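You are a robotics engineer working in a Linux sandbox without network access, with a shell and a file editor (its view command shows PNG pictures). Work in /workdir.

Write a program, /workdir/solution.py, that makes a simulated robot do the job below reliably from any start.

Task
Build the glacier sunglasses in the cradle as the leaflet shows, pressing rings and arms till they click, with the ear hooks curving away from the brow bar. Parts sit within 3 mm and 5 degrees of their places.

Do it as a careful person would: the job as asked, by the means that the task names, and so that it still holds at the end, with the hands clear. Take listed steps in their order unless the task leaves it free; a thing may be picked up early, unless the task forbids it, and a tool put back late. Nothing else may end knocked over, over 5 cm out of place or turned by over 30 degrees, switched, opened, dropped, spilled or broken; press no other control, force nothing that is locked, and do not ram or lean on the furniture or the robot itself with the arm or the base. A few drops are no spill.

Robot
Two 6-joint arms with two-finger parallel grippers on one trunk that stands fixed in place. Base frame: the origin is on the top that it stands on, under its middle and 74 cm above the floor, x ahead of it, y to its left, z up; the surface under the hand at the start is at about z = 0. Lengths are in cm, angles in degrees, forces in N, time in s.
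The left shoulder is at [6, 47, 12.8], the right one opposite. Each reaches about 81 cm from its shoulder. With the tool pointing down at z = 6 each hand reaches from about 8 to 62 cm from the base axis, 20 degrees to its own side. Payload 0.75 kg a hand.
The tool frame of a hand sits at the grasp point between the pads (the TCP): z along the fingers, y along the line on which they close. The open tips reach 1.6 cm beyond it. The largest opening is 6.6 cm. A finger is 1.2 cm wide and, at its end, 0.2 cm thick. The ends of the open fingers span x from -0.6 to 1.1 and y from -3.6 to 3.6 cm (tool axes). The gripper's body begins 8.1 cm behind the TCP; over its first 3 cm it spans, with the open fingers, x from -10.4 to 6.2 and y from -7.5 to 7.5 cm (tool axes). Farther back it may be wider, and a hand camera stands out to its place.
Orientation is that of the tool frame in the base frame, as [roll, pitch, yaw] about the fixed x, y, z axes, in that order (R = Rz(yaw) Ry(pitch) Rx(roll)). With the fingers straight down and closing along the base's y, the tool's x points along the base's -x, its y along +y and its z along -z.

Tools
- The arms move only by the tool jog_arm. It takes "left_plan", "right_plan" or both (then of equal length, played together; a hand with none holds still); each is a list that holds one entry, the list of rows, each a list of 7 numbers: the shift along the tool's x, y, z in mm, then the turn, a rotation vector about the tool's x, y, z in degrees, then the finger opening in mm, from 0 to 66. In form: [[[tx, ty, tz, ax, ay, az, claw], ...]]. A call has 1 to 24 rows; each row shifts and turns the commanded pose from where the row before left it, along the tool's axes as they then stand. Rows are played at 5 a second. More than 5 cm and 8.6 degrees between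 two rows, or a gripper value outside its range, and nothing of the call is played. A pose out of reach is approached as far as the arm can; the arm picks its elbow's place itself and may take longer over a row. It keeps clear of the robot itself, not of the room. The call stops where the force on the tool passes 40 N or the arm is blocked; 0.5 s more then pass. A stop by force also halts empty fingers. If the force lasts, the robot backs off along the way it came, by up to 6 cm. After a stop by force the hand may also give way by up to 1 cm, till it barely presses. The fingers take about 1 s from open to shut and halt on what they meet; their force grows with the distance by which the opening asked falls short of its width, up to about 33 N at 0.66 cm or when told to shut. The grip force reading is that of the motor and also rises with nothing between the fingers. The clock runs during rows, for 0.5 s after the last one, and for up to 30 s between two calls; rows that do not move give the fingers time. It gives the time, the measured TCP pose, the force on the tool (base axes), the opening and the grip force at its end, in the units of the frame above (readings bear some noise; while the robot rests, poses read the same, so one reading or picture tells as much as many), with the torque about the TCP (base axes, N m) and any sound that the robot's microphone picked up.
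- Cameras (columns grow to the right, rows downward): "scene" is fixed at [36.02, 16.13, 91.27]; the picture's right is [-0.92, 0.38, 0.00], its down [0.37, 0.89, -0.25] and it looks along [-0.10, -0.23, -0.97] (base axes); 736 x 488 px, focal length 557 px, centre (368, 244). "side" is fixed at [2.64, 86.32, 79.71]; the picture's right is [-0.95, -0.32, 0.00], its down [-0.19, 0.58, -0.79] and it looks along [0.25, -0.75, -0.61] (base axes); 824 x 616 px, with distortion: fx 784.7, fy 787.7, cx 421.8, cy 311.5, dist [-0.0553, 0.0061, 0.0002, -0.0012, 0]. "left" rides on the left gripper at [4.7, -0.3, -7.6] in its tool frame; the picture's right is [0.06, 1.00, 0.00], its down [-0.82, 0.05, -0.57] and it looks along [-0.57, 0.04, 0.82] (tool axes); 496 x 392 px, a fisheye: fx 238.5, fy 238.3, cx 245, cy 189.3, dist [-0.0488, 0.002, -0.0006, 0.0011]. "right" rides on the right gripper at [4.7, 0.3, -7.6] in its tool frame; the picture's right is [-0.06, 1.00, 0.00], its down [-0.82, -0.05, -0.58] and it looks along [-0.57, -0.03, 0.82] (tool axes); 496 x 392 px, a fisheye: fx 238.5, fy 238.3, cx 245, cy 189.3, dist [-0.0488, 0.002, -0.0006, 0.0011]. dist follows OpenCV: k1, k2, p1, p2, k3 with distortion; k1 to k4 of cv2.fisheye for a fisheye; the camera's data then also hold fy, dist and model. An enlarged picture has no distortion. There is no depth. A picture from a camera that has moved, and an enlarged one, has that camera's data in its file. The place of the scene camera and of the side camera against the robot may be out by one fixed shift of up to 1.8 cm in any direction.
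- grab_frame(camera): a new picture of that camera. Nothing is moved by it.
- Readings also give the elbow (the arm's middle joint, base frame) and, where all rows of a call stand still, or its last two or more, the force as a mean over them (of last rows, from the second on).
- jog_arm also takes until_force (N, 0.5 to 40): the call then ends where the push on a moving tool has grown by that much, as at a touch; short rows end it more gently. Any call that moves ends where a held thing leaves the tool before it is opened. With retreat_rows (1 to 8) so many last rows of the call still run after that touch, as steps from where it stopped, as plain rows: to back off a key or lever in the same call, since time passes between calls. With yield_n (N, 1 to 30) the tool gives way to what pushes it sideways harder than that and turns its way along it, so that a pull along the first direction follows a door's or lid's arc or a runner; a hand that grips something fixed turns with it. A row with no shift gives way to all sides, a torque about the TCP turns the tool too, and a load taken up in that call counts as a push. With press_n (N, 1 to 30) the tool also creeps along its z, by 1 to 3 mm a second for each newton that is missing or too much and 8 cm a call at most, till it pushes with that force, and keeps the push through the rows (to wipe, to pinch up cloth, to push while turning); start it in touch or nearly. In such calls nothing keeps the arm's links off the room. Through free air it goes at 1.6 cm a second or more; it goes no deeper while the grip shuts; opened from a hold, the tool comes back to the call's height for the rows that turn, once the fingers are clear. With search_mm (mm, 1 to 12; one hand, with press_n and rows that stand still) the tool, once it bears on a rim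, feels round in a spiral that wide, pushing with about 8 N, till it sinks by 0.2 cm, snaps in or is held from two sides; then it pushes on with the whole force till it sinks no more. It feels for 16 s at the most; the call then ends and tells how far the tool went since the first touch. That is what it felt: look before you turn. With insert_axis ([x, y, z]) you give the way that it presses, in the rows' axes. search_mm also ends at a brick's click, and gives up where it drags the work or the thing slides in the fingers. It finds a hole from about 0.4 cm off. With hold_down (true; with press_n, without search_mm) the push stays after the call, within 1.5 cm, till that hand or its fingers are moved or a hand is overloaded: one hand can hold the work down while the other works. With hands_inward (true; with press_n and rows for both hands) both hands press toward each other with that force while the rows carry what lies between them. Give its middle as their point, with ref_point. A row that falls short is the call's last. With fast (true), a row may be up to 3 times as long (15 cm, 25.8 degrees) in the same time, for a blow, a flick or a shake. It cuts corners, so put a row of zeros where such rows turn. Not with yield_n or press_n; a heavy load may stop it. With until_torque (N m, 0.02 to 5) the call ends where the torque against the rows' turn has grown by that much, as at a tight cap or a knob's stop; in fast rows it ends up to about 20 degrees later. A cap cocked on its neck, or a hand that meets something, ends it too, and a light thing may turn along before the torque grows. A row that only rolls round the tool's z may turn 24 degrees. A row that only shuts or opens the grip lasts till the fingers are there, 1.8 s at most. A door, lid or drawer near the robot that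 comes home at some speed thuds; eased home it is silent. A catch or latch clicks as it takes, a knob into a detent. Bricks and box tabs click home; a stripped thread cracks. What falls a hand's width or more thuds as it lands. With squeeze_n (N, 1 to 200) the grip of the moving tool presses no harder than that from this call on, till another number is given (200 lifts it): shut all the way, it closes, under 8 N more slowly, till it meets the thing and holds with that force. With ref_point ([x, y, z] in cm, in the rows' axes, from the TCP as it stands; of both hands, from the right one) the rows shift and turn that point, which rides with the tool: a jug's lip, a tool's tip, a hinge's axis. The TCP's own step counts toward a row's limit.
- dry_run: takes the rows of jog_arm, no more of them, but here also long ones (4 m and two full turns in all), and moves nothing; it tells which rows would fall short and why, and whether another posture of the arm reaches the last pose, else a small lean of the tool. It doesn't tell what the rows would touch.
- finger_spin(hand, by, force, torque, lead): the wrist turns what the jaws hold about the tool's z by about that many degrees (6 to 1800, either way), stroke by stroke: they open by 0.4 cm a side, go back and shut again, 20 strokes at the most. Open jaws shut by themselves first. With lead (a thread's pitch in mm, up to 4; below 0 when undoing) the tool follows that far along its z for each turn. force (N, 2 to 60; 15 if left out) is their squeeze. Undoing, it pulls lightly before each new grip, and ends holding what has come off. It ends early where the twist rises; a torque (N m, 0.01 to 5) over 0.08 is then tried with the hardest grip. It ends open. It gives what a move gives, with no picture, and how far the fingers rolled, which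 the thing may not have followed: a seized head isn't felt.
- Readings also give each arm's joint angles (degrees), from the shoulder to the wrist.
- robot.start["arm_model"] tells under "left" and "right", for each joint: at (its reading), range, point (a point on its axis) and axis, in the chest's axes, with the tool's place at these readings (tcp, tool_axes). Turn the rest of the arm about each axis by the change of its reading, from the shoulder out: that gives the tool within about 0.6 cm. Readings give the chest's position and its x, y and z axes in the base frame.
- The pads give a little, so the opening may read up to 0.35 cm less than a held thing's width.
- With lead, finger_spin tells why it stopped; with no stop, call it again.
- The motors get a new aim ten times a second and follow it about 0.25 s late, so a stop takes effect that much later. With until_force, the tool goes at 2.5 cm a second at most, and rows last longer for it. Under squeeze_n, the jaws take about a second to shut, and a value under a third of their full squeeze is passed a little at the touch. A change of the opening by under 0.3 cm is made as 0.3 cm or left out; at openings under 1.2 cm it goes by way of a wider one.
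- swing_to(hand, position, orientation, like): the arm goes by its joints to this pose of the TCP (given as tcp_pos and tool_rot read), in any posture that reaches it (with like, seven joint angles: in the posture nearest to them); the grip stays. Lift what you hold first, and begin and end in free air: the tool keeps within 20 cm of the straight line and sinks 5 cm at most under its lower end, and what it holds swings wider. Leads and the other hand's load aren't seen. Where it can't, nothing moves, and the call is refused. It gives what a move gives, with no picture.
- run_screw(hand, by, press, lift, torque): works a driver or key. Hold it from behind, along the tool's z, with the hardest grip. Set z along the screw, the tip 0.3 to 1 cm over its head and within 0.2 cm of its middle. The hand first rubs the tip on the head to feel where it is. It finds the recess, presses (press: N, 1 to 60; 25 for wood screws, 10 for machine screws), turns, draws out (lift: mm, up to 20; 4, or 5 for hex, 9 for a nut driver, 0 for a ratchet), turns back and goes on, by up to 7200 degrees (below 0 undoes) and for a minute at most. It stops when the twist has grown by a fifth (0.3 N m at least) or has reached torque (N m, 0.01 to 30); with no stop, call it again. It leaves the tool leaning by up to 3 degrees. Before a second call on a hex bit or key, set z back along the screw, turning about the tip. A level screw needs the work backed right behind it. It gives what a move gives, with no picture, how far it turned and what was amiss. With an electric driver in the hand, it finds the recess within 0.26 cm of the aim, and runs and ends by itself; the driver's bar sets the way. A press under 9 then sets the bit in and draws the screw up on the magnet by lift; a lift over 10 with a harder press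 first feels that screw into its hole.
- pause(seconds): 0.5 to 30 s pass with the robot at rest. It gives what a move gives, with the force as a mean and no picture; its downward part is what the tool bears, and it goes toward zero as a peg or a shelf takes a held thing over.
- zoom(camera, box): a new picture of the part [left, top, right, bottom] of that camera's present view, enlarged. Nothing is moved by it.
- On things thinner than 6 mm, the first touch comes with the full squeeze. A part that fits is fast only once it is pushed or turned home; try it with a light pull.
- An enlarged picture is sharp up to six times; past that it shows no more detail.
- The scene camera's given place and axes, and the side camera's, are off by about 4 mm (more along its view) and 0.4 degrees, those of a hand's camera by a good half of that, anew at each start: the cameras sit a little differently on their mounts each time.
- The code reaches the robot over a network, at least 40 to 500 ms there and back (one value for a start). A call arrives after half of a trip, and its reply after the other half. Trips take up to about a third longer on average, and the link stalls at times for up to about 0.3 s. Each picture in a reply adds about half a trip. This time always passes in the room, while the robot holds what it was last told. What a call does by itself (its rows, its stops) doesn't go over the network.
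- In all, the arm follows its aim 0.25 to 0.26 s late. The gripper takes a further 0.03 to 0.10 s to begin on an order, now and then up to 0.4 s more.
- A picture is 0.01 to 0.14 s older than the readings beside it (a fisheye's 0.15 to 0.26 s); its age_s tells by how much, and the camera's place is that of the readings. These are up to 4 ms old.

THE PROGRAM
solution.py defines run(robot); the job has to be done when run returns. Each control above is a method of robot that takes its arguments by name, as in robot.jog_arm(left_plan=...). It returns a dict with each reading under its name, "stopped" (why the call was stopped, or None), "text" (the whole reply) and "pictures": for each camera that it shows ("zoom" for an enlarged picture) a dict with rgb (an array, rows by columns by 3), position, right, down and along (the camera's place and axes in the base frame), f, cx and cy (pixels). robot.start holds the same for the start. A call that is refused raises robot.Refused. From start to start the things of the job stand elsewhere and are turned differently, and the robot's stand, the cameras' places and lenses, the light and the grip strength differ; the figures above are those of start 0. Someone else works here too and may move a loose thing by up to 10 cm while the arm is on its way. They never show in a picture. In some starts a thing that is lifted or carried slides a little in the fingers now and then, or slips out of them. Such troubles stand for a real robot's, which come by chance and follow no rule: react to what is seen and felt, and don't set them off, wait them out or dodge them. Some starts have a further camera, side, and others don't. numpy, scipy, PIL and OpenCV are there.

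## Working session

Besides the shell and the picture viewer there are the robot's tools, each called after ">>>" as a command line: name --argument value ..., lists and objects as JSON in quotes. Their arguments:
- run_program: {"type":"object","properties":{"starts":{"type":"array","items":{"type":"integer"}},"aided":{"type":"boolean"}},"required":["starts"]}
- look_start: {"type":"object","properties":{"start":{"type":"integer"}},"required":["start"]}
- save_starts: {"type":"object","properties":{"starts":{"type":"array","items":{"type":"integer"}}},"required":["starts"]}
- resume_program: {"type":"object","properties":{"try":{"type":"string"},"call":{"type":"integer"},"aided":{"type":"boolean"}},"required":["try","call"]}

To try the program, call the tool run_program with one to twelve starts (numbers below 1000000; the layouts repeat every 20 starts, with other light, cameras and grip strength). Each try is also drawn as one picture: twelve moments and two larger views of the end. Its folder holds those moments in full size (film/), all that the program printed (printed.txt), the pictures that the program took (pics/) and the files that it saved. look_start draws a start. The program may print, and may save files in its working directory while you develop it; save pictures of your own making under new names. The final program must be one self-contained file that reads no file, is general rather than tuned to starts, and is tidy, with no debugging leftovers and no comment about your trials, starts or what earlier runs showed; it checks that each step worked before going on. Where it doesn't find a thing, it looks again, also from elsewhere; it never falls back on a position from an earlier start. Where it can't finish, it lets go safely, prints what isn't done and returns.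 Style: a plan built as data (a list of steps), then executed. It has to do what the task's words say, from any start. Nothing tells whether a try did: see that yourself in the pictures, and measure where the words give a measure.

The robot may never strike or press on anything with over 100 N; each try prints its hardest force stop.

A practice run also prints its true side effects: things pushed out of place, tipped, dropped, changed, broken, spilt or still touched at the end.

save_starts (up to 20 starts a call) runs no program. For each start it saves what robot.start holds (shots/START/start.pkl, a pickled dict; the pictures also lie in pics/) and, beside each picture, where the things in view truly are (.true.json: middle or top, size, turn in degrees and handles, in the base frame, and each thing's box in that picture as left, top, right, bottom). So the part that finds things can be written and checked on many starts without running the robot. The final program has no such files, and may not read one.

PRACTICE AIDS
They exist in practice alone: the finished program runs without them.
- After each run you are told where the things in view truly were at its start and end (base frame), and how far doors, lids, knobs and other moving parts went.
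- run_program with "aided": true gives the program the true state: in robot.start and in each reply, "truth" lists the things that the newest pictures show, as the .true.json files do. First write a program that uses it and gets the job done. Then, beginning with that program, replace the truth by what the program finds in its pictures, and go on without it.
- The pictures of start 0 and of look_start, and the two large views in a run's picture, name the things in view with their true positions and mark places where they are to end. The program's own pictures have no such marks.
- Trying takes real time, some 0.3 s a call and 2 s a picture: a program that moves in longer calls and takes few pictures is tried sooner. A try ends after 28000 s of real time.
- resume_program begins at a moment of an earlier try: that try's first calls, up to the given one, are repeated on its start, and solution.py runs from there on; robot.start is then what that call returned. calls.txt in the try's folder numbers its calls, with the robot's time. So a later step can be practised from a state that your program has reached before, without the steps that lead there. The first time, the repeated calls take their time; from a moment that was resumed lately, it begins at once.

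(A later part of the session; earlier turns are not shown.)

```bash
cd /workdir && cat src/d_*.py src/e_*.py src/f_*.py
```

```text
# ---------------------------------------------------------------------------
# Kinematics of one arm
# ---------------------------------------------------------------------------

JOINTS = [0, 1, 3, 4, 5, 6]    # waist, shoulder, elbow, forearm roll, wrist pitch, wrist roll


class Chain:
    """Joint angles (radians) to the tool's pose in the base frame, and back."""

    def __init__(self, start, side):
        model, chest = start['arm_model'][side], np.array(start['chest position'])
        self.zero = np.radians(model['at'])[JOINTS]
        self.limits = np.radians(model['range'])[JOINTS]
        self.points = np.array(model['point'])[JOINTS] + chest
        self.axes = unit(np.array(model['axis'])[JOINTS])
        self.tool = pose(np.array(model['tcp']) + chest, nearest_rotation(np.array(model['tool_axes']).T))
        self.wrist = apply(inv(self.tool), self.points[4])
        self.span = sum(np.linalg.norm(self.points[a] - self.points[b]) for a, b in ((1, 2), (2, 4)))

    def links(self, q):
        """How far each link has moved from where the model gives it."""
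        T, moved = pose(), []
        for point, axis, angle in zip(self.points, self.axes, q - self.zero):
            R = rot(axis * angle)
            T = T @ pose(point - R @ point, R)
            moved.append(T)
        return np.array(moved)

    def forward(self, q):
        return self.links(q)[-1] @ self.tool

    def jacobian(self, q):
        """The tool's pose, and its shift and turn (base axes) for each joint."""
        links = self.links(q)
        T = links[-1] @ self.tool
        axes = np.einsum('nij,nj->ni', links[:, :3, :3], self.axes)
        points = np.einsum('nij,nj->ni', links[:, :3, :3], self.points) + links[:, :3, 3]
        return T, np.hstack([np.cross(axes, T[:3, 3] - points), axes]).T

    def forearm(self, q):
        """A frame at the wrist whose z points away from the elbow."""
        link = self.links(q)[2]
        along, across = unit(self.points[4] - self.points[2]), self.axes[2]
        return link @ pose(self.points[4], np.column_stack([across, np.cross(along, across), along]))

    def guess(self, T):
        """Joint angles with the elbow up and the wrist bent down, as they would be if the axes met exactly."""
        shoulder, elbow, wrist = self.points[[1, 2, 4]]
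        upper, fore, reach = elbow - shoulder, wrist - elbow, apply(T, self.wrist) - shoulder
        cosine = (reach @ reach - upper @ upper - fore @ fore) / np.sqrt(4 * (upper @ upper) * (fore @ fore))
        change, R = np.zeros(6), np.eye(3)
        change[2] = np.arccos(np.clip(cosine, -1, 1)) - swing(self.axes[2], upper, fore)
        bent = upper + rot(change[2] * self.axes[2]) @ fore
        across, along = self.tool[:3, 0], self.tool[:3, 2]
        for k, rest, goal in ((0, wrist - shoulder, reach), (1, bent, reach), (2, None, None),
                              (3, along, T[:3, 2]), (4, along, T[:3, 2]), (5, across, T[:3, 0])):
            if rest is not None:
                change[k] = swing(self.axes[k], rest, R.T @ goal)
            R = R @ rot(change[k] * self.axes[k])
        return (self.zero + change + np.pi) % (2 * np.pi) - np.pi

    def inverse(self, T, near=None):
        """The joint angles for a pose; None if there are none."""
        if np.linalg.norm(apply(T, self.wrist) - self.points[1]) > self.span - 0.1:
            return None
        q = self.guess(T) if near is None else near.copy()
        for _ in range(30):
            F, J = self.jacobian(q)
            miss = np.r_[T[:3, 3] - F[:3, 3], rotvec(T[:3, :3] @ F[:3, :3].T)]
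            step = np.linalg.solve(J.T @ J + 1e-6 * np.eye(6), J.T @ miss)
            q += step * 0.5 / max(0.5, np.abs(step).max())
            if np.abs(step).max() < 3e-4:
                return q
        return None

    def strain(self, q):
        """How awkward a posture is: 0 at ease, infinite near a limit or a stretched-out joint."""
        if q is None:
            return np.inf
        room = np.degrees(np.minimum(q - self.limits[:, 0], self.limits[:, 1] - q))
        _, _, elbow, roll, pitch, _ = np.degrees(q)
        if room.min() < 7 or elbow < 21 or pitch < 14 or abs(roll) > 135:
            return np.inf
        return (max(0, 45 - elbow) / 10) ** 2 + (max(0, 35 - pitch) / 15) ** 2 + (roll / 110) ** 2
# ---------------------------------------------------------------------------
# One hand: its commands, its readings, its camera and where it truly is
# ---------------------------------------------------------------------------

WIDEST = 6.6

# Spreads of what parts a hand from its readings: the base's pose in the world, an offset
# in each joint, and a rest in the tool's frame that fades as the posture changes.
MOUNT_SPREAD = np.r_[1.5, 1.5, 0.15, np.radians([0.2, 0.2, 1.5])]
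OFFSET_SPREAD = np.radians([1.0, 1.0, 1.0, 2.5, 2.5, 2.5])
REST_SPREAD = np.r_[np.full(3, 0.12), np.radians(np.full(3, 0.5))]
REST_FADES = np.radians(60)


class Trouble(Exception):
    """Something did not go as it should; the step may be tried again."""


def read_pose(reply, side):
    angles = reply[side + '_tool_rot']
    return pose(reply[side + '_tcp_pos'], Rotation.from_euler('xyz', angles, degrees=True).as_matrix())


def camera_pose(picture):
    axes = np.column_stack([picture['right'], picture['down'], picture['along']])
    return pose(picture['position'], nearest_rotation(axes))


class Hand:
    def __init__(self, robot, side):
        self.robot, self.side = robot, side
        self.chain = Chain(robot.start, side)
        self.aim = read_pose(robot.start, side)
        self.q = np.radians(robot.start[side + '_joint angles'])[JOINTS]
        self.opening = self.width = WIDEST
        self.clicks = 0
        self.poised = False
        self.held, self.held_width = None, 0.0
        self.anchor(pose())
        self.tool = Body('tool')
        self.camera = Body('camera', None, inv(self.aim) @ camera_pose(robot.start['pictures'][side]), self.tool)
        self.first_shot = Shot(robot.start['pictures'][side], self.camera)
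        self.partner = None
        self.fingers = [Body(name, SHAPES[name], parent=self.tool, matched=False) for name in ('finger+', 'finger-')]
        self.palm = Body('palm', SHAPES['palm'], parent=self.tool, matched=False)
        self.forearm = Body('forearm', SHAPES['forearm'], matched=False)
        self.bodies = self.fingers + [self.palm, self.forearm]
        self.absorb(robot.start)

    @property
    def base(self):
        return self.mount @ twist(self.errors[:6])

    def true_pose(self, q, errors=None):
        e = self.errors if errors is None else errors
        return self.mount @ twist(e[:6]) @ self.chain.forward(q + e[6:12]) @ twist(e[12:])

    def joints(self, T, near=None):
        """The joint readings at which the tool truly has the pose T; None if it is out of reach."""
        q = self.chain.inverse(inv(self.base) @ T @ inv(twist(self.errors[12:])), near)
        return None if q is None else q - self.errors[6:12]

    def outline_at(self, q, width):
        """The shapes of the hand and its forearm, and their poses, in a posture."""
        T = self.true_pose(q)
        poses = [T @ pose((0, s * width / 2, 0)) for s in BOTH] + [T, self.base @ self.chain.forearm(q)]
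        return list(zip([body.shape for body in self.bodies], poses))

    def absorb(self, reply):
        """Take in new readings. The joint angles are coarse, and are refined by the tool's pose."""
        self.width, self.push = reply[self.side + '_grip_width'], reply[self.side + '_ft_force'][2]
        coarse = np.radians(reply[self.side + '_joint angles'])[JOINTS]
        q = self.chain.inverse(read_pose(reply, self.side), coarse)
        q = coarse if q is None else q
        keep = np.r_[np.ones(12), np.full(6, np.exp(-np.linalg.norm(q - self.q) / REST_FADES))]
        self.errors = self.errors * keep
        self.doubt = self.doubt * np.outer(keep, keep)
        self.doubt[12:, 12:] += np.diag(REST_SPREAD ** 2 * (1.005 - keep[12:] ** 2))
        self.q = q
        self.tool.local = self.true_pose(q)
        self.forearm.local = self.base @ self.chain.forearm(q)
        for finger, s in zip(self.fingers, BOTH):
            finger.local = pose((0, s * self.width / 2, 0))

    def take_in(self, reply):
        for hand in (self, self.partner):
            hand.absorb(reply)
            hand.clicks += len(re.findall(r'heard: .*(?:snap|click)', reply['text']))

    def anchor(self, board):
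        """Start afresh from a rough pose of the board in the base frame."""
        self.mount = inv(board)
        self.errors = np.zeros(18)
        self.doubt = np.diag(np.r_[MOUNT_SPREAD, OFFSET_SPREAD, 2 * REST_SPREAD] ** 2)

    def sensitivity(self):
        back = inv(self.true_pose(self.q))
        return np.column_stack([untwist(back @ self.true_pose(self.q, self.errors + 1e-4 * e)) * 1e4
                                for e in np.eye(18)])

    def expect(self):
        """Set the tool's pose and doubt to what the readings tell."""
        H = self.sensitivity()
        self.tool.local, self.tool.doubt = self.true_pose(self.q), H @ self.doubt @ H.T

    def learn(self):
        """Correct the errors by the pose and doubt that the pictures gave the tool."""
        H = self.sensitivity()
        before = H @ self.doubt @ H.T
        gain = self.doubt @ H.T @ np.linalg.inv(before)
        for _ in range(4):
            self.errors = self.errors + gain @ untwist(inv(self.true_pose(self.q)) @ self.tool.T)
        self.doubt = self.doubt - gain @ (before - self.tool.doubt) @ gain.T

    def shot(self, focus=None, radius=None):
        """A whole picture, or an enlarged one of what lies within radius of the point focus."""
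        if focus is None:
            picture = self.robot.grab_frame(camera=self.side)['pictures'][self.side]
        else:
            whole = self.first_shot
            half = whole.f[0] * np.arctan2(radius, np.linalg.norm(focus - self.camera.T[:3, 3]))
            half = np.clip(half, 42, 150)
            u, v = np.clip(whole.pixels(np.asarray(focus)), half, whole.size - half)
            box_ = [int(u - half), int(v - half), int(u + half), int(v + half)]
            picture = self.robot.zoom(camera=self.side, box=box_)['pictures']['zoom']
        return Shot(picture, self.camera)

    def play(self, aims, opening=None, **options):
        """Send the aims (base frame) as rows. Gives the reason for a stop, or None."""
        self.poised = False
        if opening is not None:
            self.opening = float(np.clip(opening, 0, WIDEST))
        aims = [T for A, B in zip([self.aim] + aims, aims) for T in line(A, B, 3.3)]
        for first in range(0, len(aims), 24):
            rows, aim = [], self.aim
            for T in aims[first:first + 24]:
                d = untwist(inv(aim) @ T)
                shift, angles = (10 * d[:3]).round(1), np.degrees(d[3:]).round(2)
                rows.append([*shift.tolist(), *angles.tolist(), 10 * self.opening])
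                aim = aim @ twist(np.r_[shift / 10, np.radians(angles)])
            reply = self.robot.jog_arm(**{self.side + '_plan': [rows]}, **options)
            self.aim = aim
            self.take_in(reply)
            if reply['stopped']:
                self.aim = read_pose(reply, self.side)
                return reply['stopped']
        return None

    def correction(self, T, point=(0, 0, 0), share=1.0):
        """The aim, changed by what the tool lacks to have the pose T; point is given in its frame."""
        q = self.joints(T, self.q)
        if q is None:
            raise Trouble('a pose is out of reach')
        now, goal = self.chain.forward(self.q), self.chain.forward(q)
        R = rot(share * rotvec(goal[:3, :3] @ now[:3, :3].T)) @ self.aim[:3, :3]
        at = apply(self.aim, point) + share * (apply(goal, point) - apply(now, point))
        return pose(at - R @ np.asarray(point, float), R)
# ---------------------------------------------------------------------------
# The scene: what stands where, kept up to date by looking
# ---------------------------------------------------------------------------

# Room (cm) that each piece of a hand keeps from things, beyond what a move asks for.
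SLACK = {SHAPES['palm']: 0.6, SHAPES['forearm']: 1.5}
HANDS_APART = 2.0


def separation(a, A, b, B, within):
    """Distance between the shapes a and b at the poses A and B, at most within."""
    V = inv(B) @ A
    if (np.abs(apply(V, a.middle) - b.middle) > b.half + np.abs(V[:3, :3]) @ a.half + within).any():
        return within
    return min(b.distance(apply(V, a.points), within).min(), a.distance(apply(inv(V), b.points), within).min())


class Scene:
    def __init__(self, robot, kinds):
        self.robot = robot
        self.hands = [Hand(robot, side) for side in ('left', 'right')]
        for hand, partner in zip(self.hands, self.hands[::-1]):
            hand.partner = partner
        self.board = Body('board', SHAPES['board'])
        self.fixtures = [self.board] + [Body(name, SHAPES[name], matched=False) for name in ('table', 'leaflet')]
        self.cradle = Body('cradle', SHAPES['cradle'], freedom=np.array([1, 1, 0.02, 0.02, 0.02, 1]))
        self.stock = [Body(kind, SHAPES[kind]) for kind in kinds]
        self.parts = []    # the cradle, and those of the stock whose places are known

    def bodies(self):
        return self.fixtures + self.parts + [body for hand in self.hands for body in hand.bodies]

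    def holder(self, part):
        return next((hand for hand in self.hands if part.parent is hand.tool), None)

    def riders(self, part):
        """A part and all that sits on it."""
        return [other for other in self.stock if part in other.lineage()]

    def forget(self, part):
        self.parts = [other for other in self.parts if part not in other.lineage()]

    def rest(self):
        self.hands[0].take_in(self.robot.pause(seconds=0.5))

    def look(self, hands, focus=None, radius=None):
        """Take a whole picture with each hand, and an enlarged one of the focus, and fit to them all."""
        self.rest()
        shots = [(hand, hand.shot()) for hand in hands]
        return self.study(shots + [(hand, hand.shot(focus, radius)) for hand in hands if focus is not None])

    def freeze(self, shot):
        """Keep a picture for later use, with its camera and the hands as they stand now."""
        shot.camera = Body('camera', None, shot.camera.T)
        shot.screens = [Body(body.name, body.shape, body.T) for hand in self.hands for body in hand.bodies]
        return shot

    def study(self, shots):
        """Fit to (hand, shot) pairs; what fits badly is given more play and fitted again."""
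        hands = [hand for hand in self.hands if any(hand is h for h, _ in shots)]
        free = [hand.tool for hand in hands] + self.parts
        for part in self.parts:
            part.loosen(0.01, 0.15)
        kept = [(part.local, part.doubt) for part in self.parts]
        best, poor = None, []
        for widen in (0, 1, 3):
            for part, (local, doubt) in zip(self.parts, kept):
                part.local, part.doubt = local, doubt
                if part in poor:
                    part.loosen(0.12 * widen, 2.5 * widen)
            for hand in hands:
                if self.board in poor:
                    hand.doubt[12:, 12:] += np.diag(2 * widen * REST_SPREAD) ** 2
                hand.expect()
            result = fit([shot for _, shot in shots], self.bodies(), free)
            if best is None or sum(result.found.values()) > 1.04 * sum(best[0].found.values()):
                best = result, [(body.local, body.doubt) for body in free], [hand.doubt.copy() for hand in hands]
            poor = [body for body, n in best[0].sought.items() if n >= 25 and best[0].share(body) < 0.55]
            if not poor:
                break
        result, poses, doubts = best
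        if sum(result.found.values()) < max(30, 0.4 * sum(result.sought.values())):
            result, poses = Fit(result.sought, {}, result.shots, result.detail), [None] * len(hands) + kept
        for body, fitted in zip(free, poses):
            body.local, body.doubt = fitted or (body.local, body.doubt)
        for hand, doubt in zip(hands, doubts):
            hand.doubt = doubt
            hand.learn() if result.found else hand.expect()
        for part in self.parts:
            if result.found and result.sought.get(part, 0) >= 15:
                part.missed = part.missed + 1 if result.share(part) < 0.3 else 0
        return result

    def jolt(self):
        """Allow for the board and the cradle having slid under a touch."""
        self.cradle.loosen(0.04, 0.2)
        for hand in self.hands:
            A = adjoint(inv(hand.base)) * np.r_[0.08, 0.08, 0, 0, 0, np.radians(0.2)]
            hand.doubt[:6, :6] += A @ A.T

    def in_sight(self, eye, focus, size, bodies):
        """Whether nothing hides what lies within size of the focus."""
        targets = focus + 0.6 * size * np.vstack([np.zeros(3), np.eye(3), -np.eye(3)[:2]])
        distance = np.linalg.norm(focus - eye)
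        for body in bodies:
            V = inv(body.T)
            if body.shape.cast(apply(V, eye), unit(targets - eye) @ V[:3, :3].T)[0].min() < distance - 3 * size:
                return False
        return True

    def clearance(self, outline, ignore=(), within=1.5):
        """Least room between the (shape, pose) pairs of an outline and the things of the scene."""
        least = within
        for body in self.fixtures + self.parts:
            if body not in ignore and all(other.name != 'tool' for other in body.lineage()):
                B = body.T
                for shape, T in outline:
                    slack = SLACK.get(shape, 0)
                    least = min(least, separation(shape, T, body.shape, B, within + slack) - slack)
        return least

    def room(self, hand, q, width=None, within=1.5):
        """Least room around a hand and what it holds, in a posture."""
        outline = hand.outline_at(q, hand.width if width is None else width)
        moved = hand.true_pose(q) @ inv(hand.tool.T)
        outline += [(part.shape, moved @ part.T) for part in self.parts if hand.tool in part.lineage()]
        least = self.clearance(outline, (), within)
        for body in hand.partner.bodies + [part for part in self.parts if hand.partner.tool in part.lineage()]:
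            for shape, T in outline:
                least = min(least, separation(shape, T, body.shape, body.T, within + HANDS_APART) - HANDS_APART)
        return least
```

```bash
cd /workdir && cat src/g_*.py src/h_*.py
```

```text
# ---------------------------------------------------------------------------
# Moving: long ways through free air, and short ones with care
# ---------------------------------------------------------------------------

# How far (degrees) each joint's aim can lie below and above its reading in free air.
FREE_LAG = np.radians([[-0.4, -1.9, -1.0, -0.7, -1.0, -0.7], [0.4, 0.9, 1.0, 0.7, 1.0, 0.7]])
SAG = 0.5        # cm by which the aim is kept above a way, as the arm hangs below it
BERTH = 1.3      # cm of room kept on long ways
RUN_UP = 1.8     # cm of slow way in which the joints take up their play
TOUCH = 7.5      # N of upward force that the reading passes only when the tool has met something
STIFFNESS = 13   # N by which it grows for each cm that the aim then gains on the tool
MOST_LEAD = 4.0  # cm by which the aim may ever gain on the tool


def check(hand, stopped):
    """Raise the trouble that a move's stop or the fingers' width tells of."""
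    for each in (hand, hand.partner):
        if each.held is not None and (each.width < each.held_width - 0.25 or 'left the tool' in (stopped or '')):
            raise Trouble(f'the {each.held.name} slipped out of the {each.side} hand')
    if stopped:
        raise Trouble(f'the {hand.side} hand was stopped: {stopped}')


def sweep(hand, a, b):
    """Postures from a to b, evenly in the joints and close enough together for rows."""
    coarse = [hand.true_pose(q) for q in np.linspace(a, b, 7)]
    distance, angle = np.max([gap(A, B) for A, B in zip(coarse, coarse[1:])], axis=0) * 6
    return list(np.linspace(a, b, 1 + max(1, int(np.ceil(max(distance / 2.2, angle / 7)))))[1:])


def straight(hand, a, b):
    """Postures from a to b that keep the tool on a straight line."""
    postures = [hand.joints(T, a) for T in line(hand.true_pose(a), hand.true_pose(b), 1.5)]
    return sweep(hand, a, b) if any(q is None for q in postures) else postures


def raised(hand, q, height, backward):
    """A posture with the tool at least at that height: straight up or back along the fingers, as it can be reached."""
    T = hand.true_pose(q)
    rise, up = height - T[2, 3], T[:3, 2] / min(T[2, 2], -0.5) if backward else Z
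    inward = unit((apply(hand.base, hand.chain.points[1]) - T[:3, 3]) * (1, 1, 0))
    for pull in (0, 0.2, 0.4, 0.8, 1.4) if rise > 0.5 else ():
        above = hand.joints(shifted(T, rise * (up + pull * inward)), q)
        if np.isfinite(hand.chain.strain(above)):
            return above
    return q


def roundabout(hand, goal, free):
    """Legs found by growing a tree of random steps from each end till the two can be joined."""
    random, trees = np.random.default_rng(0), ([[hand.q]], [[goal]])
    for k in range(600):
        tree, other = trees[k % 2], trees[1 - k % 2]
        way = tree[random.integers(len(tree))]
        T, size = hand.true_pose(way[-1]), random.uniform(0.3, 1)
        T = shifted(T, size * random.normal((0, 0, 4), 5)) @ pose(R=rot(size * random.normal(0, 0.25, 3)))
        q = hand.joints(T, way[-1])
        if np.isfinite(hand.chain.strain(q)) and free(sweep(hand, way[-1], q)):
            tree.append(way + [q])
            rest = min(other, key=lambda w: np.abs(w[-1] - q)[:3].sum() + 0.1 * random.random())
            if free(sweep(hand, q, rest[-1])):
                stops = (tree[-1] + rest[::-1])[::1 - 2 * (k % 2)]
                return [sweep(hand, a, b) for a, b in zip(stops, stops[1:])]
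    return None


def find_way(scene, hand, goal):
    """Legs (lists of postures) that lead low to the goal without touching anything; None if none do."""
    ends = [(hand.true_pose(q)[:3, 3], scene.room(hand, q) - 0.1) for q in (hand.q, goal)]

    def free(postures, berth=BERTH):
        for q in postures:
            at = hand.true_pose(q)[:3, 3]
            if scene.room(hand, q) < min(berth, *[room + 0.15 * np.linalg.norm(at - end) for end, room in ends]):
                return False
        return True

    low = min(end[2] for end, _ in ends)
    for rise, backward in itertools.product((0, 2, 4, 7, 10, 14, 18, 23, 29), (False, True)):
        stops = [hand.q, *[raised(hand, q, low + rise, backward) for q in (hand.q, goal)], goal]
        legs = [way(hand, a, b) for way, a, b in zip((straight, sweep, straight), stops, stops[1:]) if a is not b]
        if all(map(free, legs)):
            return legs
    return roundabout(hand, goal, lambda postures: free(postures, 0.7 * BERTH))


def travel(scene, hand, T):
    goal = hand.joints(T)
    legs = None if goal is None else find_way(scene, hand, goal)
    if legs is None:
        raise Trouble(f'there is no free way for the {hand.side} hand')
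    for leg in legs:
        aims = [shifted(hand.chain.forward(q), SAG * Z) for q in leg]
        check(hand, hand.play(aims + aims[-1:]))
        aimed = hand.chain.inverse(hand.aim, hand.q)
        if aimed is not None:
            hand.aim = hand.chain.forward(hand.q + np.clip(aimed - hand.q, *FREE_LAG))


def nudge(hand, T, stride):
    """Move the aim by what the tool lacks to have the pose T."""
    check(hand, hand.play(line(hand.aim, hand.correction(T), stride)))


def lack(hand, T, point=(0, 0, 0), back=Z):
    """What a point of the tool lacks to be where it is at the pose T: sideways, backward, and the angle."""
    miss = apply(T, point) - apply(hand.tool.T, point)
    return np.linalg.norm(np.cross(miss, back)), miss @ back, gap(hand.tool.T, T)[1]


def settle(hand, T, within=0.1, height=0.15, point=(0, 0, 0), back=Z, tries=7):
    """Come in on the pose T by the same slow way, each time aiming off by what was missed.

    Friction then holds every joint back alike, so a move that goes on from here keeps its line.
    """
    for attempt in range(tries):
        aside, ahead, angle = lack(hand, T, point, back)
        if hand.poised and aside < within and abs(ahead) < height and angle < 1.0:
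            return True
        share = 1.0 if attempt < 2 else max(0.45, 1.5 / attempt) if aside < 0.15 else 0.9
        aim = hand.correction(T, point, share)
        top = shifted(aim, RUN_UP * hand.base[:3, :3].T @ back)
        way_out, way_in = line(hand.aim, top, 0.45), line(top, aim, 0.13)
        for aims in [way_out + way_in] if len(way_out + way_in) <= 24 else [way_out, way_in]:
            check(hand, hand.play(aims))
        if hand.push > TOUCH + 3:
            raise Trouble(f'something holds the {hand.side} hand up')
        hand.poised = True
    aside, ahead, _ = lack(hand, T, point, back)
    return aside < within and abs(ahead) < height


def advance(hand, way, distance, step=0.25, firm=TOUCH, track=None):
    """Go so far along a way, by the readings, steering toward the line through the pose track if one is given.

    Tells whether the tool got there, and did not halt under the force firm.
    """
    start, aimed, gone = hand.tool.T[:3, 3], 0.0, 0.0
    while gone < distance - 0.04:
        T, more = hand.tool.T, np.clip(distance - gone, 0.4 * step, step)
        if track is not None:
            T = blend(T, shifted(track, (T - track)[:3, 3] @ way * way), 0.6)
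        nudge(hand, shifted(T, more * way), 0.08 if way[2] < 0 else 0.25)
        aimed, before, gone = aimed + more, gone, (hand.tool.T[:3, 3] - start) @ way
        if aimed - gone > MOST_LEAD or hand.push > firm and gone - before < 0.6 * more:
            return False
    return True


def ease(hand):
    """Take back the force with which the tool presses down."""
    if hand.push > 5:
        nudge(hand, shifted(hand.tool.T, (hand.push - 4) / STIFFNESS * Z), 0.15)


def draw(hand, distance, way=Z, step=0.7):
    """Draw the tool out along a straight line."""
    if not advance(hand, way, distance, step, np.inf, hand.tool.T):
        raise Trouble(f'something holds the {hand.side} hand down')


def extricate(scene, hand):
    """Draw the hand on till it and what it holds are clear of everything."""
    for _ in range(8):
        if scene.room(hand, hand.q) > 0.25:
            return
        draw(hand, 1.5, Z if hand.held else -hand.tool.T[:3, 2])


def set_opening(hand, opening, **options):
    poised = hand.poised
    hand.play([hand.aim] * 2, opening, **options)
    hand.poised = poised


def spread(scene, hand):
    """Open the empty fingers as far as gives them the most room."""
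    best = scene.room(hand, hand.q), hand.opening
    for opening in np.arange(WIDEST, hand.opening, -0.4)[::-1]:
        room = scene.room(hand, hand.q, opening)
        if room < best[0] - 0.1:
            break
        best = max(best[0], room), opening
    if best[1] > hand.opening:
        set_opening(hand, best[1])


def vantage(scene, hand, focus, across=None, size=1.0, unlike=()):
    """A free pose with a clear view of the focus, if need be across another line of sight."""
    offers = []
    for yaw, lean, distance in itertools.product(range(0, 360, 20), (0, 20, 35, 50), (7, 10, 14, 19)):
        T = pose(focus, tool_axes(yaw, lean)) @ pose((0, 0, -distance - size))
        sight = unit(focus - apply(T, hand.camera.local[:3, 3]))
        slant = 0 if across is None else 4 * (sight @ across) ** 2
        offers.append((distance / 10 + slant + sum(3 * max(0, sight @ u) ** 8 for u in unlike), T))
    best, others = (np.inf, None), [body for body in scene.bodies() if body not in hand.bodies]
    for cost, T in sorted(offers, key=lambda offer: offer[0]):
        if cost > best[0]:
            break
        q = hand.joints(T)
        cost += hand.chain.strain(q)
        if cost < best[0] and scene.room(hand, q, WIDEST, within=2.5) > 2.0:
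            eye = apply(T, hand.camera.local[:3, 3])
            if scene.in_sight(eye, focus, min(size, 1.5), others):
                best = cost, T
    return best[1]
# ---------------------------------------------------------------------------
# Grasps, and routes by which a part gets to its place
# ---------------------------------------------------------------------------

BACK_OFF = 3.5    # cm from which a grasp is approached, and to which the hand withdraws
DETOUR = 4.0      # cost of setting a part down on its way, or of passing it to the other hand
LAY_DOWN = [(-12, 6), (-12, -6)]    # bare table in front of the board
MEET = np.array([-13.0, 0.0, 15.0])    # where the hands meet; higher up if they face each other


@dataclass(eq=False)
class Grasp:
    """The tool's pose in a part's frame, the part's width between the pads, and their squeeze (N)."""
    pose: np.ndarray
    width: float
    cost: float = 0.0
    squeeze: float = 15.0
    spare: float = 1.2    # cm by which the fingers open wider than the part
    feel: bool = False    # the fingertips go down till they touch
    flat: bool = False    # the pads lie on flat faces, and so set the part square to them

    @property
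    def freedom(self):
        return np.array([1, 0.1, 1, 0.08, 1, 0.08] if self.flat else [1, 0.5, 1, 1, 1, 1])

    @property
    def opening(self):
        return min(WIDEST, self.width + self.spare)

    @property
    def wide(self):
        return min(WIDEST, self.width + 2.4 * BERTH)


def pinches(at, width, bite, yaws, leans, cost=0.0, **how):
    """Grasps whose pads meet the point at, bite (cm) from their ends, closing across each yaw."""
    return [Grasp(pose(at, tool_axes(yaw, lean)) @ pose((-0.07, 0, bite - FINGERTIP)), width,
                  cost + (lean / 45) ** 2 + (lean < 0), **how) for yaw in yaws for lean in leans]


def nips(at, width, rest, yaws, leans=(0, 12, 24, 36, -12, -24)):
    """Grasps of a lying part by the very ends of the fingers, which reach down to the point at."""
    return [Grasp(pose(R=rest.T) @ pose(rest @ at + 0.53 * abs(np.sin(np.radians(lean))) * Z, tool_axes(yaw, lean))
                  @ pose((-0.07, 0, -FINGERTIP)), width, 2.0 + (lean / 25) ** 2, 8.0, feel=True)
            for yaw in yaws for lean in leans]


def from_below(grasps):
    """The same grasps for a part that lies overturned; their points are given as it then lies."""
    return [replace(grasp, pose=pose(R=OVERTURNED) @ grasp.pose) for grasp in grasps]


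def rim_pinches(z):
    """Grasps across either rim of the frame, at the height z."""
    return [grasp for s in BOTH for skew in (0, 15, -15, 35, 50)
            for grasp in pinches((0, s * RIM_Y, z), 5.5, 0.33, (s * skew + 90, s * skew - 90), (0, 12, 24, -12),
                                 abs(skew) / 15, squeeze=25.0)]


ACROSS_X, ACROSS_Y, ALL_ROUND = (90, -90), (0, 180), range(0, 360, 20)
LEANS = (0, 15, 28, 40, 52, -20, -40)
SIDES = {1: FLAT, -1: FLAT.T}
GRASPS = {
    'frame': rim_pinches(0.35) + from_below(rim_pinches(-0.2)),
    'lens': pinches((0, 0, 0.1), 4.5, 0.25, ALL_ROUND, (0, 12, 24)) + nips((0, 0, 0), 4.5, UPRIGHT, ALL_ROUND, (0,)),
    'ring': (pinches((0, 0, 0.42), 5.28, 0.3, ALL_ROUND, (0, 12, 24))
             + nips((0, 0, 0.33), 4.56, OVERTURNED, ALL_ROUND, (0,))),
    'arm': (pinches((0, 0, 4.2), 0.39, 0.8, ACROSS_Y, LEANS, squeeze=33.0, spare=1.4, flat=True)
            + pinches((0, 0, 4.2), 0.89, 0.8, ACROSS_X, LEANS, 1.5, squeeze=33.0, flat=True)
            + [g for s in BOTH for g in nips((0, -0.19 * s, 1.8), 0.89, SIDES[s], ACROSS_X)]),
    'shield': (pinches((0, 0, 2.3), 0.9, 0.6, ACROSS_Y, LEANS, flat=True)
               + pinches((0, 0, 2.55), 0.9, 0.35, ACROSS_Y, LEANS, 1.2, spare=0.55, flat=True)
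               + [g for s in BOTH for g in nips((0, 0.11 * s, 0.7), 1.39, SIDES[s], ACROSS_X)]),
    'hook': (pinches((0, 0, 1.4), 0.65, 0.6, ACROSS_Y, LEANS, flat=True)
             + pinches((0, 0, 1.3), 0.86, 0.5, ACROSS_X, (40, 52, -40), 0.3, flat=True)
             + [g for s in BOTH for g in nips((-1.1, -0.3 * s, 3.88), 0.53, SIDES[s], (30 * s, 180 + 30 * s))]),
}
# Fingertips that pass just over the rim and meet a lens that is perched on it.
LENS_SWEEPS = pinches((0, 0, RIM_TOP - LIP_TOP + 0.13), 4.5, 0.0, range(0, 360, 10), (0,), spare=1.7)
# For each part: the turns about its upright axis that leave it as it was, how much an error
# in that turn weighs against a tilt, and how far (cm) it is lifted straight up when taken.
SAME = {'frame': (0,), 'lens': ALL_ROUND, 'ring': ALL_ROUND, 'arm': (0, 180), 'shield': (0, 180), 'hook': (0,)}
YAW_WEIGHT = {'frame': 1, 'lens': 0, 'ring': 0, 'arm': 1, 'shield': 1, 'hook': 2}
LIFT = {'frame': 1.5, 'lens': 1.0, 'ring': 1.0, 'arm': 3.3, 'shield': 2.0, 'hook': 1.8}


@dataclass(eq=False)
class Seat:
    """A place for a part in a host's frame, which it enters from mouth (cm) above."""
    host: Body
    local: np.ndarray
    mouth: float = 0.0
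    drop: float = 0.0     # cm above it at which the part is let go

    def at(self, height=0.0):
        return self.host.T @ shifted(self.local, height * Z)

    @property
    def up(self):
        return self.host.T[:3, 2]


@dataclass(eq=False)
class Meeting:
    """A pose in the air at which the other hand takes a part over, and its grasp."""
    pose: np.ndarray
    grasp: Grasp


@dataclass
class Leg:
    """One carry: the hand takes the part with the grasp and brings it to a Seat or a Meeting."""
    cost: float = np.inf
    hand: Hand = None
    grasp: Grasp = None
    end: object = None


def backed(T, distance=BACK_OFF):
    return T @ pose((0, 0, -distance))


def jaws(T, width):
    pieces = {'finger+': width / 2, 'finger-': -width / 2, 'palm': 0}
    return [(SHAPES[name], T @ pose((0, y, 0))) for name, y in pieces.items()]


def apart(one, other):
    """Least room between two hands, each given by its jaws."""
    return min(separation(a, A, b, B, 2.0) - SLACK.get(a, 0) - SLACK.get(b, 0) for a, A in one for b, B in other)


class Planner:
    """Finds the hands, grasps and halts by which one part can be taken to a seat."""

    def __init__(self, scene, part, failed=()):
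        self.scene, self.part, self.known = scene, part, {}
        self.holds = [(hand, grasp) for hand in scene.hands for grasp in GRASPS[part.name]]
        self.failed = failed

    def cost(self, hand, grasp, P, rise):
        """Cost of the grasp with the part at P, where it has to move up or down by rise (cm)."""
        T = P @ grasp.pose
        key = hand.side, rise, grasp.width, (T.round(2) + 0.0).tobytes()
            self.known[key] = self.judge(hand, grasp, T, rise) if T[2, 2] < -0.45 else np.inf

    def judge(self, hand, grasp, T, rise):
        postures = [hand.joints(T)]
        for other in (backed(T), shifted(T, rise * Z)):
            if np.isinf(hand.chain.strain(postures[-1])):
                return np.inf
            postures.append(hand.joints(other, postures[0]))
        cost = max(map(hand.chain.strain, postures))
        closest = -0.2 if grasp.feel else -0.03
        for q, least, width in zip(postures, (closest, 0.3, 0.0), (grasp.opening, grasp.wide, grasp.opening)):
            if np.isinf(cost):
                break
            room = self.scene.clearance(hand.outline_at(q, width), [self.part], 0.8)
            cost += np.inf if room < least else 0.8 - room
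        return cost

    def takes(self, P, holds=None):
        """What it costs to take the part from P, for each of the holds that can."""
        lift = LIFT[self.part.name]
        costs = {(hand, grasp): grasp.cost + 1.5 * self.failed.count(grasp) + self.cost(hand, grasp, P, lift)
                 for hand, grasp in (self.holds if holds is None else holds)}
        return {hold: cost for hold, cost in costs.items() if np.isfinite(cost)}

    def best(self, P, takes, ahead):
        """The cheapest leg from P to one of the seats in ahead, which tells what each costs from there on."""
        best = Leg()
        for (hand, grasp), first in sorted(takes.items(), key=lambda take: take[1]):
            for seat, rest in ahead.items():
                cost = first + rest + gap(P, seat.at())[1] / 180
                if cost < best.cost:
                    cost += self.cost(hand, grasp, seat.at(seat.drop), seat.mouth + 3.3)
                    best = Leg(cost, hand, grasp, seat) if cost < best.cost else best
        return best

    def halts(self):
        """Free seats at which the part can be left for a while."""
        part, board = self.part, self.scene.board
        seats = [Seat(board, pose(at), mouth) for at, mouth in STANDS.get(part.name, ()) if mouth > 0.5]
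        rests = {'arm': [*SIDES.values()], 'hook': [*SIDES.values()], 'shield': [UPRIGHT, *SIDES.values()]}
        for rest, yaw, spot in itertools.product(rests.get(part.name, [UPRIGHT]), range(0, 360, 30), LAY_DOWN):
            R = turn(Z, yaw) @ rest
            at = np.r_[spot - (R @ part.shape.middle)[:2], -(part.shape.corners @ R[2]).min()]
            if self.scene.clearance([(part.shape, pose(at + Z, R))], [part]) > 0.5:
                seats.append(Seat(board, pose(at, R)))
        others = [other.T[:3, 3] for other in self.scene.parts if other is not part]
        return [seat for seat in seats if all(np.linalg.norm(seat.local[:3, 3] - at) > 3 for at in others)]

    def meeting(self, hand, giving, taking):
        """Cost and pose of passing the part on from the hand's grasp to its partner's."""
        A, B = giving.pose, taking.pose
        angle = angle_between(A[:3, 2], B[:3, 2])
        if angle < 70:
            return np.inf, None
        room = min(apart(jaws(A, giving.opening), jaws(B, taking.opening)),
                   apart(jaws(A, giving.width), jaws(backed(B), taking.wide)))
        across = unit(B[:3, 2] - A[:3, 2]) * (1 if hand.side == 'left' else -1)
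        down = unit(A[:3, 2] + B[:3, 2] + 1e-3 * A[:3, 0])
        best, at = (np.inf, None), MEET + np.interp(angle, (140, 160), (0, 12)) * Z
        for lean in (0, 20, 40, 60) if room > 0.2 else ():
            P = pose(at, turn(Y, -lean) @ nearest_rotation(np.array([np.cross(down, across), across, -down])))
            cost = 1.5 * max(0.0, 0.7 - room)
            for each, T in ((hand, P @ A), (hand.partner, P @ B), (hand.partner, P @ backed(B))):
                q = each.joints(T)
                cost += each.chain.strain(q)
                if cost < best[0] and self.scene.clearance(each.outline_at(q, WIDEST), [self.part]) < BERTH:
                    cost = np.inf
            best = (cost, P) if cost < best[0] else best
        return best

    def pass_on(self, takes, ahead, limit):
        """The cheapest leg that ends with the part in the other hand, if it costs less than limit."""
        best = Leg(limit)
        for partner, taking in self.holds:
            rest = self.best(self.part.T, {(partner, taking): taking.cost + DETOUR}, ahead).cost
            for (hand, giving), first in sorted(takes.items(), key=lambda take: take[1]):
                if hand is not partner and first + rest < best.cost:
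                    cost, P = self.meeting(hand, giving, taking)
                    if first + rest + cost < best.cost:
                        best = Leg(first + rest + cost, hand, giving, Meeting(P, taking))
        return best

    def first_leg(self, goals, holder=None):
        """The first leg of the cheapest route to one of the goals (seats, each with a cost)."""
        if holder is None:
            takes = self.takes(self.part.T)
        else:
            takes = {(holder, Grasp(inv(self.part.local), holder.held_width)): 0.0}
        best = self.best(self.part.T, takes, goals)
        if best.cost > DETOUR + 1.5 + min(takes.values(), default=np.inf):
            ahead = dict(goals)
            useful = [hold for hold in self.holds if self.best(self.part.T, {hold: 0.0}, goals).hand]
            for seat in self.halts():
                ahead[seat] = DETOUR + self.best(seat.at(), self.takes(seat.at(), useful), goals).cost
            best = self.best(self.part.T, takes, ahead)
            passing = self.pass_on(takes, ahead, best.cost)
            best = passing if passing.hand else best
        return best
```

```bash
cd /workdir && cat src/i_*.py
```

```text
# ---------------------------------------------------------------------------
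# Finding things whose places are not known, by their colours and silhouettes
# ---------------------------------------------------------------------------

GROUNDS = {'table': 0.0, 'wood': BOARD_TOP, 'mat': MAT_TOP}
LIGHTS = np.array([0.5, 0.65, 0.82, 1.0, 1.25])
BENCH = np.array([(-26, -42), (17, 42)])    # the corners of the part of the table that is searched


def grid(us, vs):
    return np.stack(np.meshgrid(us, vs), axis=-1).astype(float)


def wood_on(shot, ground):
    """For points of the table's plane: 0.5 where the picture shows wood, -0.5 where not, 0 where it is dark."""
    uv = shot.pixels(np.dstack([ground, np.full(ground.shape[:2], BOARD_TOP)]))
    logs = np.log(shot.colours(uv) + DARK)
    lit = shot.shows(uv) & (np.abs(ground - (30, 0)) < (25, 45)).all(2)
    if not lit.any():
        return np.zeros(lit.shape)
    lit &= logs.mean(2) > np.percentile(logs.mean(2)[lit], 80) - 0.9
    warmth = logs[..., 0] - logs[..., 2]
    return (np.clip((warmth - np.percentile(warmth[lit], 30)) / 0.4, 0, 1) - 0.5) * lit


def board_in(shots):
    """The board's pose in the base frame, by matching its plan to the wood that the pictures show."""
    xs, ys = np.arange(0, 61), np.arange(-50, 51)
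    wood = sum(wood_on(shot, grid(xs, ys)) for shot in shots)
    best = -np.inf, None
    for yaw in range(0, 360, 2):
        x, y = np.moveaxis(grid(*2 * [np.arange(-34, 35)]) @ turn(Z, yaw)[:2, :2], 2, 0)
        off_board = np.maximum(np.abs(x - 2.5) - 10, np.abs(y) - 27)
        off_wood = np.maximum(off_board, np.minimum(4.5 - np.abs(x), 9 - np.abs(y)))
        plan = np.clip(-off_wood, -1, 1) * np.clip(4 - off_board, 0, 1)
        match = cv2.filter2D(wood, -1, plan, borderType=cv2.BORDER_CONSTANT)
        row, column = np.unravel_index(match.argmax(), match.shape)
        if match.max() > best[0]:
            best = match.max(), pose((xs[column], ys[row], 0), turn(Z, yaw))
    return best[1]


def misfit(logs, material):
    """How unlike a material the log colours are, in the light and with the sheen that suit best."""
    colour = np.array(COLOURS[material])
    sheens = [0] if material in GROUNDS else [0, 0.1 * colour.max(), 0.25 * colour.max()]
    d = logs[:, None] - np.log([light * colour + sheen + DARK for light in LIGHTS for sheen in sheens])
    brighter = d.mean(2, keepdims=True)
    return (((d - brighter) / 0.08) ** 2 + (brighter / 0.4) ** 2).sum(2).min(1)


class Evidence:
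    """For each cell of a picture, from -1 to 1: whether a material lies where bare ground is expected."""

    def __init__(self, shot, material, bodies, cell):
        self.shot, self.cell = shot, cell
        columns, rows = shot.size // cell
        colours = cv2.resize(shot.rgb[:rows * cell, :columns * cell], (columns, rows), interpolation=cv2.INTER_AREA)
        uv = ((grid(range(columns), range(rows)) + 0.5) * cell - 0.5).reshape(-1, 2)
        depth, _, expected = shot.cast(bodies + shot.screens, uv)
        self.hits = apply(shot.camera.T, shot.rays(uv) * np.minimum(depth, 1e3)[:, None])
        bare = np.any([(expected == MATERIALS.index(m)) & (np.abs(self.hits[:, 2] - z) < 0.01)
                       for m, z in GROUNDS.items()], axis=0) & shot.shows(uv)
        bare = cv2.erode(bare.reshape(rows, columns).astype(np.uint8), np.ones((3, 3))).ravel() > 0
        self.map = np.zeros((rows, columns), np.float32)
        if bare.any():
            colours = colours.reshape(-1, 3)[bare] + 1
            colours *= np.median(np.array([*COLOURS.values()])[expected[bare]] / colours, axis=0)
            logs = np.log(colours + DARK)
            rivals = [m for m in (*GROUNDS, 'yellow', 'brown', 'red', 'grey', 'glass') if m != material]
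            odds = np.min([misfit(logs, m) for m in rivals], axis=0).clip(max=40) - misfit(logs, material)
            self.map.ravel()[bare] = np.clip(odds / 4, -1, 1)

    def patches(self):
        """Area (square cm) and middle of each patch of the material on the bench."""
        count, labels = cv2.connectedComponents(cv2.dilate((self.map > 0.5).astype(np.uint8), np.ones((3, 3))))
        eye, found = self.shot.camera.T[:3, 3], []
        for k in range(1, count):
            hits = self.hits[((labels == k) & (self.map > 0.5)).ravel()]
            middle = hits.mean(0)
            if ((middle[:2] > BENCH[0]) & (middle[:2] < BENCH[1])).all():
                area = len(hits) * (self.cell * np.linalg.norm(middle - eye) / self.shot.f[0]) ** 2
                found.append((area, middle + 0.8 * unit(eye - middle)))
        return found

    def under(self, clouds, grain):
        """For each cloud of points, the evidence (square cm) within its silhouette."""
        pixels = grain * self.shot.f[0] / np.linalg.norm(clouds[0, 0] - self.shot.camera.T[:3, 3])
        size = np.maximum(np.array(self.map.shape[::-1]) * self.cell / pixels, 4).astype(int)
        coarse = np.pad(cv2.resize(self.map, size, interpolation=cv2.INTER_AREA), 1)
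        at = (self.shot.pixels(clouds) + 0.5) * size / self.cell / self.map.shape[::-1]
        at = np.clip(at + 1, 0, size + 1).astype(int)
        cells = np.sort(at[..., 1] * coarse.shape[1] + at[..., 0], axis=1)
        return (coarse.ravel()[cells] * (np.diff(cells, axis=1, prepend=-1) > 0)).sum(1) * grain ** 2


def filling(shape, random, count=700):
    """Points spread through a shape, and the grain at which they cover it."""
    P = shape.middle + shape.half * random.uniform(-1, 1, (20000, 3))
    P = P[shape.distance(P, 0.01) < 0]
    return P[:count] - shape.middle, (8 * shape.half.prod() * len(P) / 20000 / 300) ** (1 / 3)


def guesses(part, evidences, around, spread):
    """(Evidence, pose) for the part near a point, the best first: random poses, each bettered by small changes."""
    random = np.random.default_rng(0)
    points, grain = filling(part.shape, random)

    def scores(R, at):
        clouds = np.einsum('nij,kj->nki', R, points) + at[:, None]
        sunk = np.maximum(floor_height(at) - clouds[..., 2].min(1), 0)
        return sum(evidence.under(clouds, grain) for evidence in evidences) - 3 * sunk

    found = []
    for rest in RESTS[part.name]:
        R = Rotation.from_rotvec(random.uniform(0, 2 * np.pi, (1500, 1)) * Z).as_matrix() @ rest
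        at = around + random.normal(0, spread, (1500, 3))
        at[:, 2] = floor_height(at) - (points @ rest[2]).min() + random.choice([0, 0, 0, 1, 2], 1500)
        best = np.argsort(-scores(R, at))[:10]
        R, at = R[best], at[best]
        for size in np.geomspace(1, 0.15, 12):
            change = size * random.normal(0, (0.4, 0.4, 0.25, 0.07, 0.07, 0.25), (10, 24, 6))
            change[:, 0] = 0
            R = Rotation.from_rotvec(change[..., 3:].reshape(-1, 3)).as_matrix() @ np.repeat(R, 24, axis=0)
            at = (at[:, None] + change[..., :3]).reshape(-1, 3)
            score = scores(R, at)
            best = score.reshape(10, 24).argmax(1) + 24 * np.arange(10)
            R, at, score = R[best], at[best], score[best]
        found += [(s, pose(p - r @ part.shape.middle, r)) for s, r, p in zip(score, R, at)]
    return sorted(found, key=lambda guess: -guess[0])


def floor_height(at):
    """Height of the cradle, the board or the bare table under points."""
    board = SHAPES['board']
    on_board = (np.abs(at[..., :2] - board.middle[:2]) < board.half[:2]).all(-1)
    return np.maximum(BOARD_TOP * on_board, MAT_TOP * (np.abs(at[..., :2]) < (4.5, 9)).all(-1))


def fallen(part):
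    """The pose of a part that has come straight down."""
    return shifted(part.T, min(0, floor_height(part.middle) + 1.2 - apply(part.T, part.shape.corners)[:, 2].min()) * Z)


def lookout(hand, x, y, yaw, lean, distance):
    """A pose of the left hand that points at (x, y) on the table, or its mirror image for the right."""
    side = 1 if hand.side == 'left' else -1
    return backed(pose((x, side * y, 0), tool_axes(side * yaw, lean)), distance)


HOME = (-4, 27, -35, 10, 21)
LOOKOUTS = [(7, 12, -15, 20, 24), (4, 8, -65, 30, 24), (-12, 14, -30, 0, 26), (5, 26, -10, 15, 24)]


def post(scene, hand, place=HOME):
    """Send an empty hand to its home or to a lookout."""
    T = lookout(hand, *place)
    if hand.held is None and np.greater(gap(hand.tool.T, T), (2.5, 10)).any():
        travel(scene, hand, T)
        set_opening(hand, WIDEST)


def find_board(scene):
    """Tie both hands to the board: roughly by the fixed camera, then each by its own."""
    for attempt, place in enumerate(LOOKOUTS):
        pictures = [scene.robot.grab_frame(camera=name)['pictures'][name]
                    for name in ('scene', 'left', 'right')[:3 if attempt else 1]]
        board = board_in([Shot(picture, Body('camera', None, camera_pose(picture))) for picture in pictures])
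        for hand in scene.hands:
            hand.anchor(board)
        scene.look(scene.hands)
        if all([scene.look([hand]).sees(scene.board, 0.45, 50) for hand in scene.hands]):
            return
        for hand in scene.hands:
            travel(scene, hand, lookout(hand, *place[:-1], 30))
    raise Trouble('the board is not to be seen')


def calibrate(scene, hand):
    """Find how the camera sits on the hand, by the fingers that it sees."""
    camera, views, fits = hand.camera, [], []
    for opening in (WIDEST, 1.6):
        set_opening(hand, opening)
        scene.rest()
        fingers = [Body(finger.name, finger.shape, finger.local, hand.tool) for finger in hand.fingers]
        views.append((hand.shot(hand.tool.T[:3, 3], 5), fingers))
    set_opening(hand, WIDEST)
    for start in [camera.local @ pose((x, 0, z)) for x in (0, 0.35, -0.35) for z in (0, 0.6, -0.6, 1.2, -1.2)]:
        camera.local, shares = start, []
        for play, (shot, fingers) in zip((0.2, 0.03), views):
            camera.loosen(play, play, afresh=not shares)
            shares += map(fit([shot], fingers, [camera], spacing=5).share, fingers)
        fits.append((np.mean(shares), camera.local))
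    share, camera.local = max(fits, key=lambda found: found[0])
    if share < 0.5:
        raise Trouble(f'the {hand.side} camera does not show the fingers')


def span(part):
    """Radius within which a part is looked at."""
    return np.linalg.norm(part.shape.half) + 1


def views_of(scene, focus, size):
    """Pictures of a place from two sides."""
    shots, sights = [], []
    for hand in sorted(2 * scene.hands, key=lambda h: np.linalg.norm(lookout(h, *HOME)[:3, 3] - focus)):
        if len(shots) < 2 and hand.held is None:
            post(scene, hand.partner)
            T = vantage(scene, hand, focus, size=size, unlike=sights)
            if T is not None:
                travel(scene, hand, T)
                set_opening(hand, WIDEST)
                scene.look([hand])
                shots.append(scene.freeze(scene.look([hand], focus, size + 2).shots[-1]))
                sights.append(unit(focus - hand.camera.T[:3, 3]))
    return shots


def examine(scene, part, focus, hints=()):
    """Look closely at a place and give the part the pose that fits best there. Tells whether one fits."""
    shots, known = views_of(scene, focus, span(part) - 1), scene.fixtures + scene.parts
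    if not shots:
        return False
    evidences = [Evidence(shot, MATERIALS[part.shape.material[0]], known, 3) for shot in shots]
    poses = []
    for _, T in guesses(part, evidences, focus, 0.8):
        alike = [gap(T, other)[1] for other in poses if angle_between(T[:3, 2], other[:3, 2]) < 40]
        if len(poses) < 6 and len(alike) < 2 and min(alike, default=180) > 30:
            poses.append(T)
    best = 0, None, None
    for k, T in enumerate([*hints, *poses]):
        part.put(T)
        for play in (0.1, 0.05) if k < len(hints) else (0.3, 0.15):
            part.loosen(play, 25 * play, afresh=True)
            seen = fit(shots, known + scene.riders(part), [part])
        merit = seen.found.get(part, 0) * seen.share(part) * (1.1 if k < len(hints) else 1)
        twin = any(other.name == part.name and np.linalg.norm(other.middle - part.middle) < 0.3 for other in known)
        if merit > best[0] and seen.sees(part, 0.6, 30) and not twin:
            best = merit, part.local, part.doubt
    if best[0]:
        part.local, part.doubt = best[1:]
        part.loosen(0.05, 0.5)
        scene.parts += scene.riders(part)
    return best[0] > 0


def search(scene, part, hints=()):
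    """Find a part: first at the poses hinted at, then anywhere on the bench, from one lookout after another."""
    scene.forget(part)
    if hints and examine(scene, part, apply(hints[0], part.shape.middle), hints):
        return
    for place in LOOKOUTS:
        for hand in scene.hands:
            post(scene, hand, place)
        shots, known = map(scene.freeze, scene.look(scene.hands).shots), scene.fixtures + scene.parts
        evidences = [Evidence(shot, MATERIALS[part.shape.material[0]], known, 1) for shot in shots]
        seeds = []
        for area, at in sorted((patch for e in evidences for patch in e.patches()), key=lambda patch: -patch[0]):
            if area > 0.3 and len(seeds) < 5 and all(np.linalg.norm(at - seed) > span(part) - 1 for seed in seeds):
                seeds.append(at)
        finds = [guesses(part, evidences, seed, 0.25 * span(part))[0] for seed in seeds]
        for score, T in sorted(finds, key=lambda find: -find[0])[:3]:
            if score > 0.5 and examine(scene, part, apply(T, part.shape.middle)):
                return
    raise Trouble(f'a {part.name} is not to be found')
```

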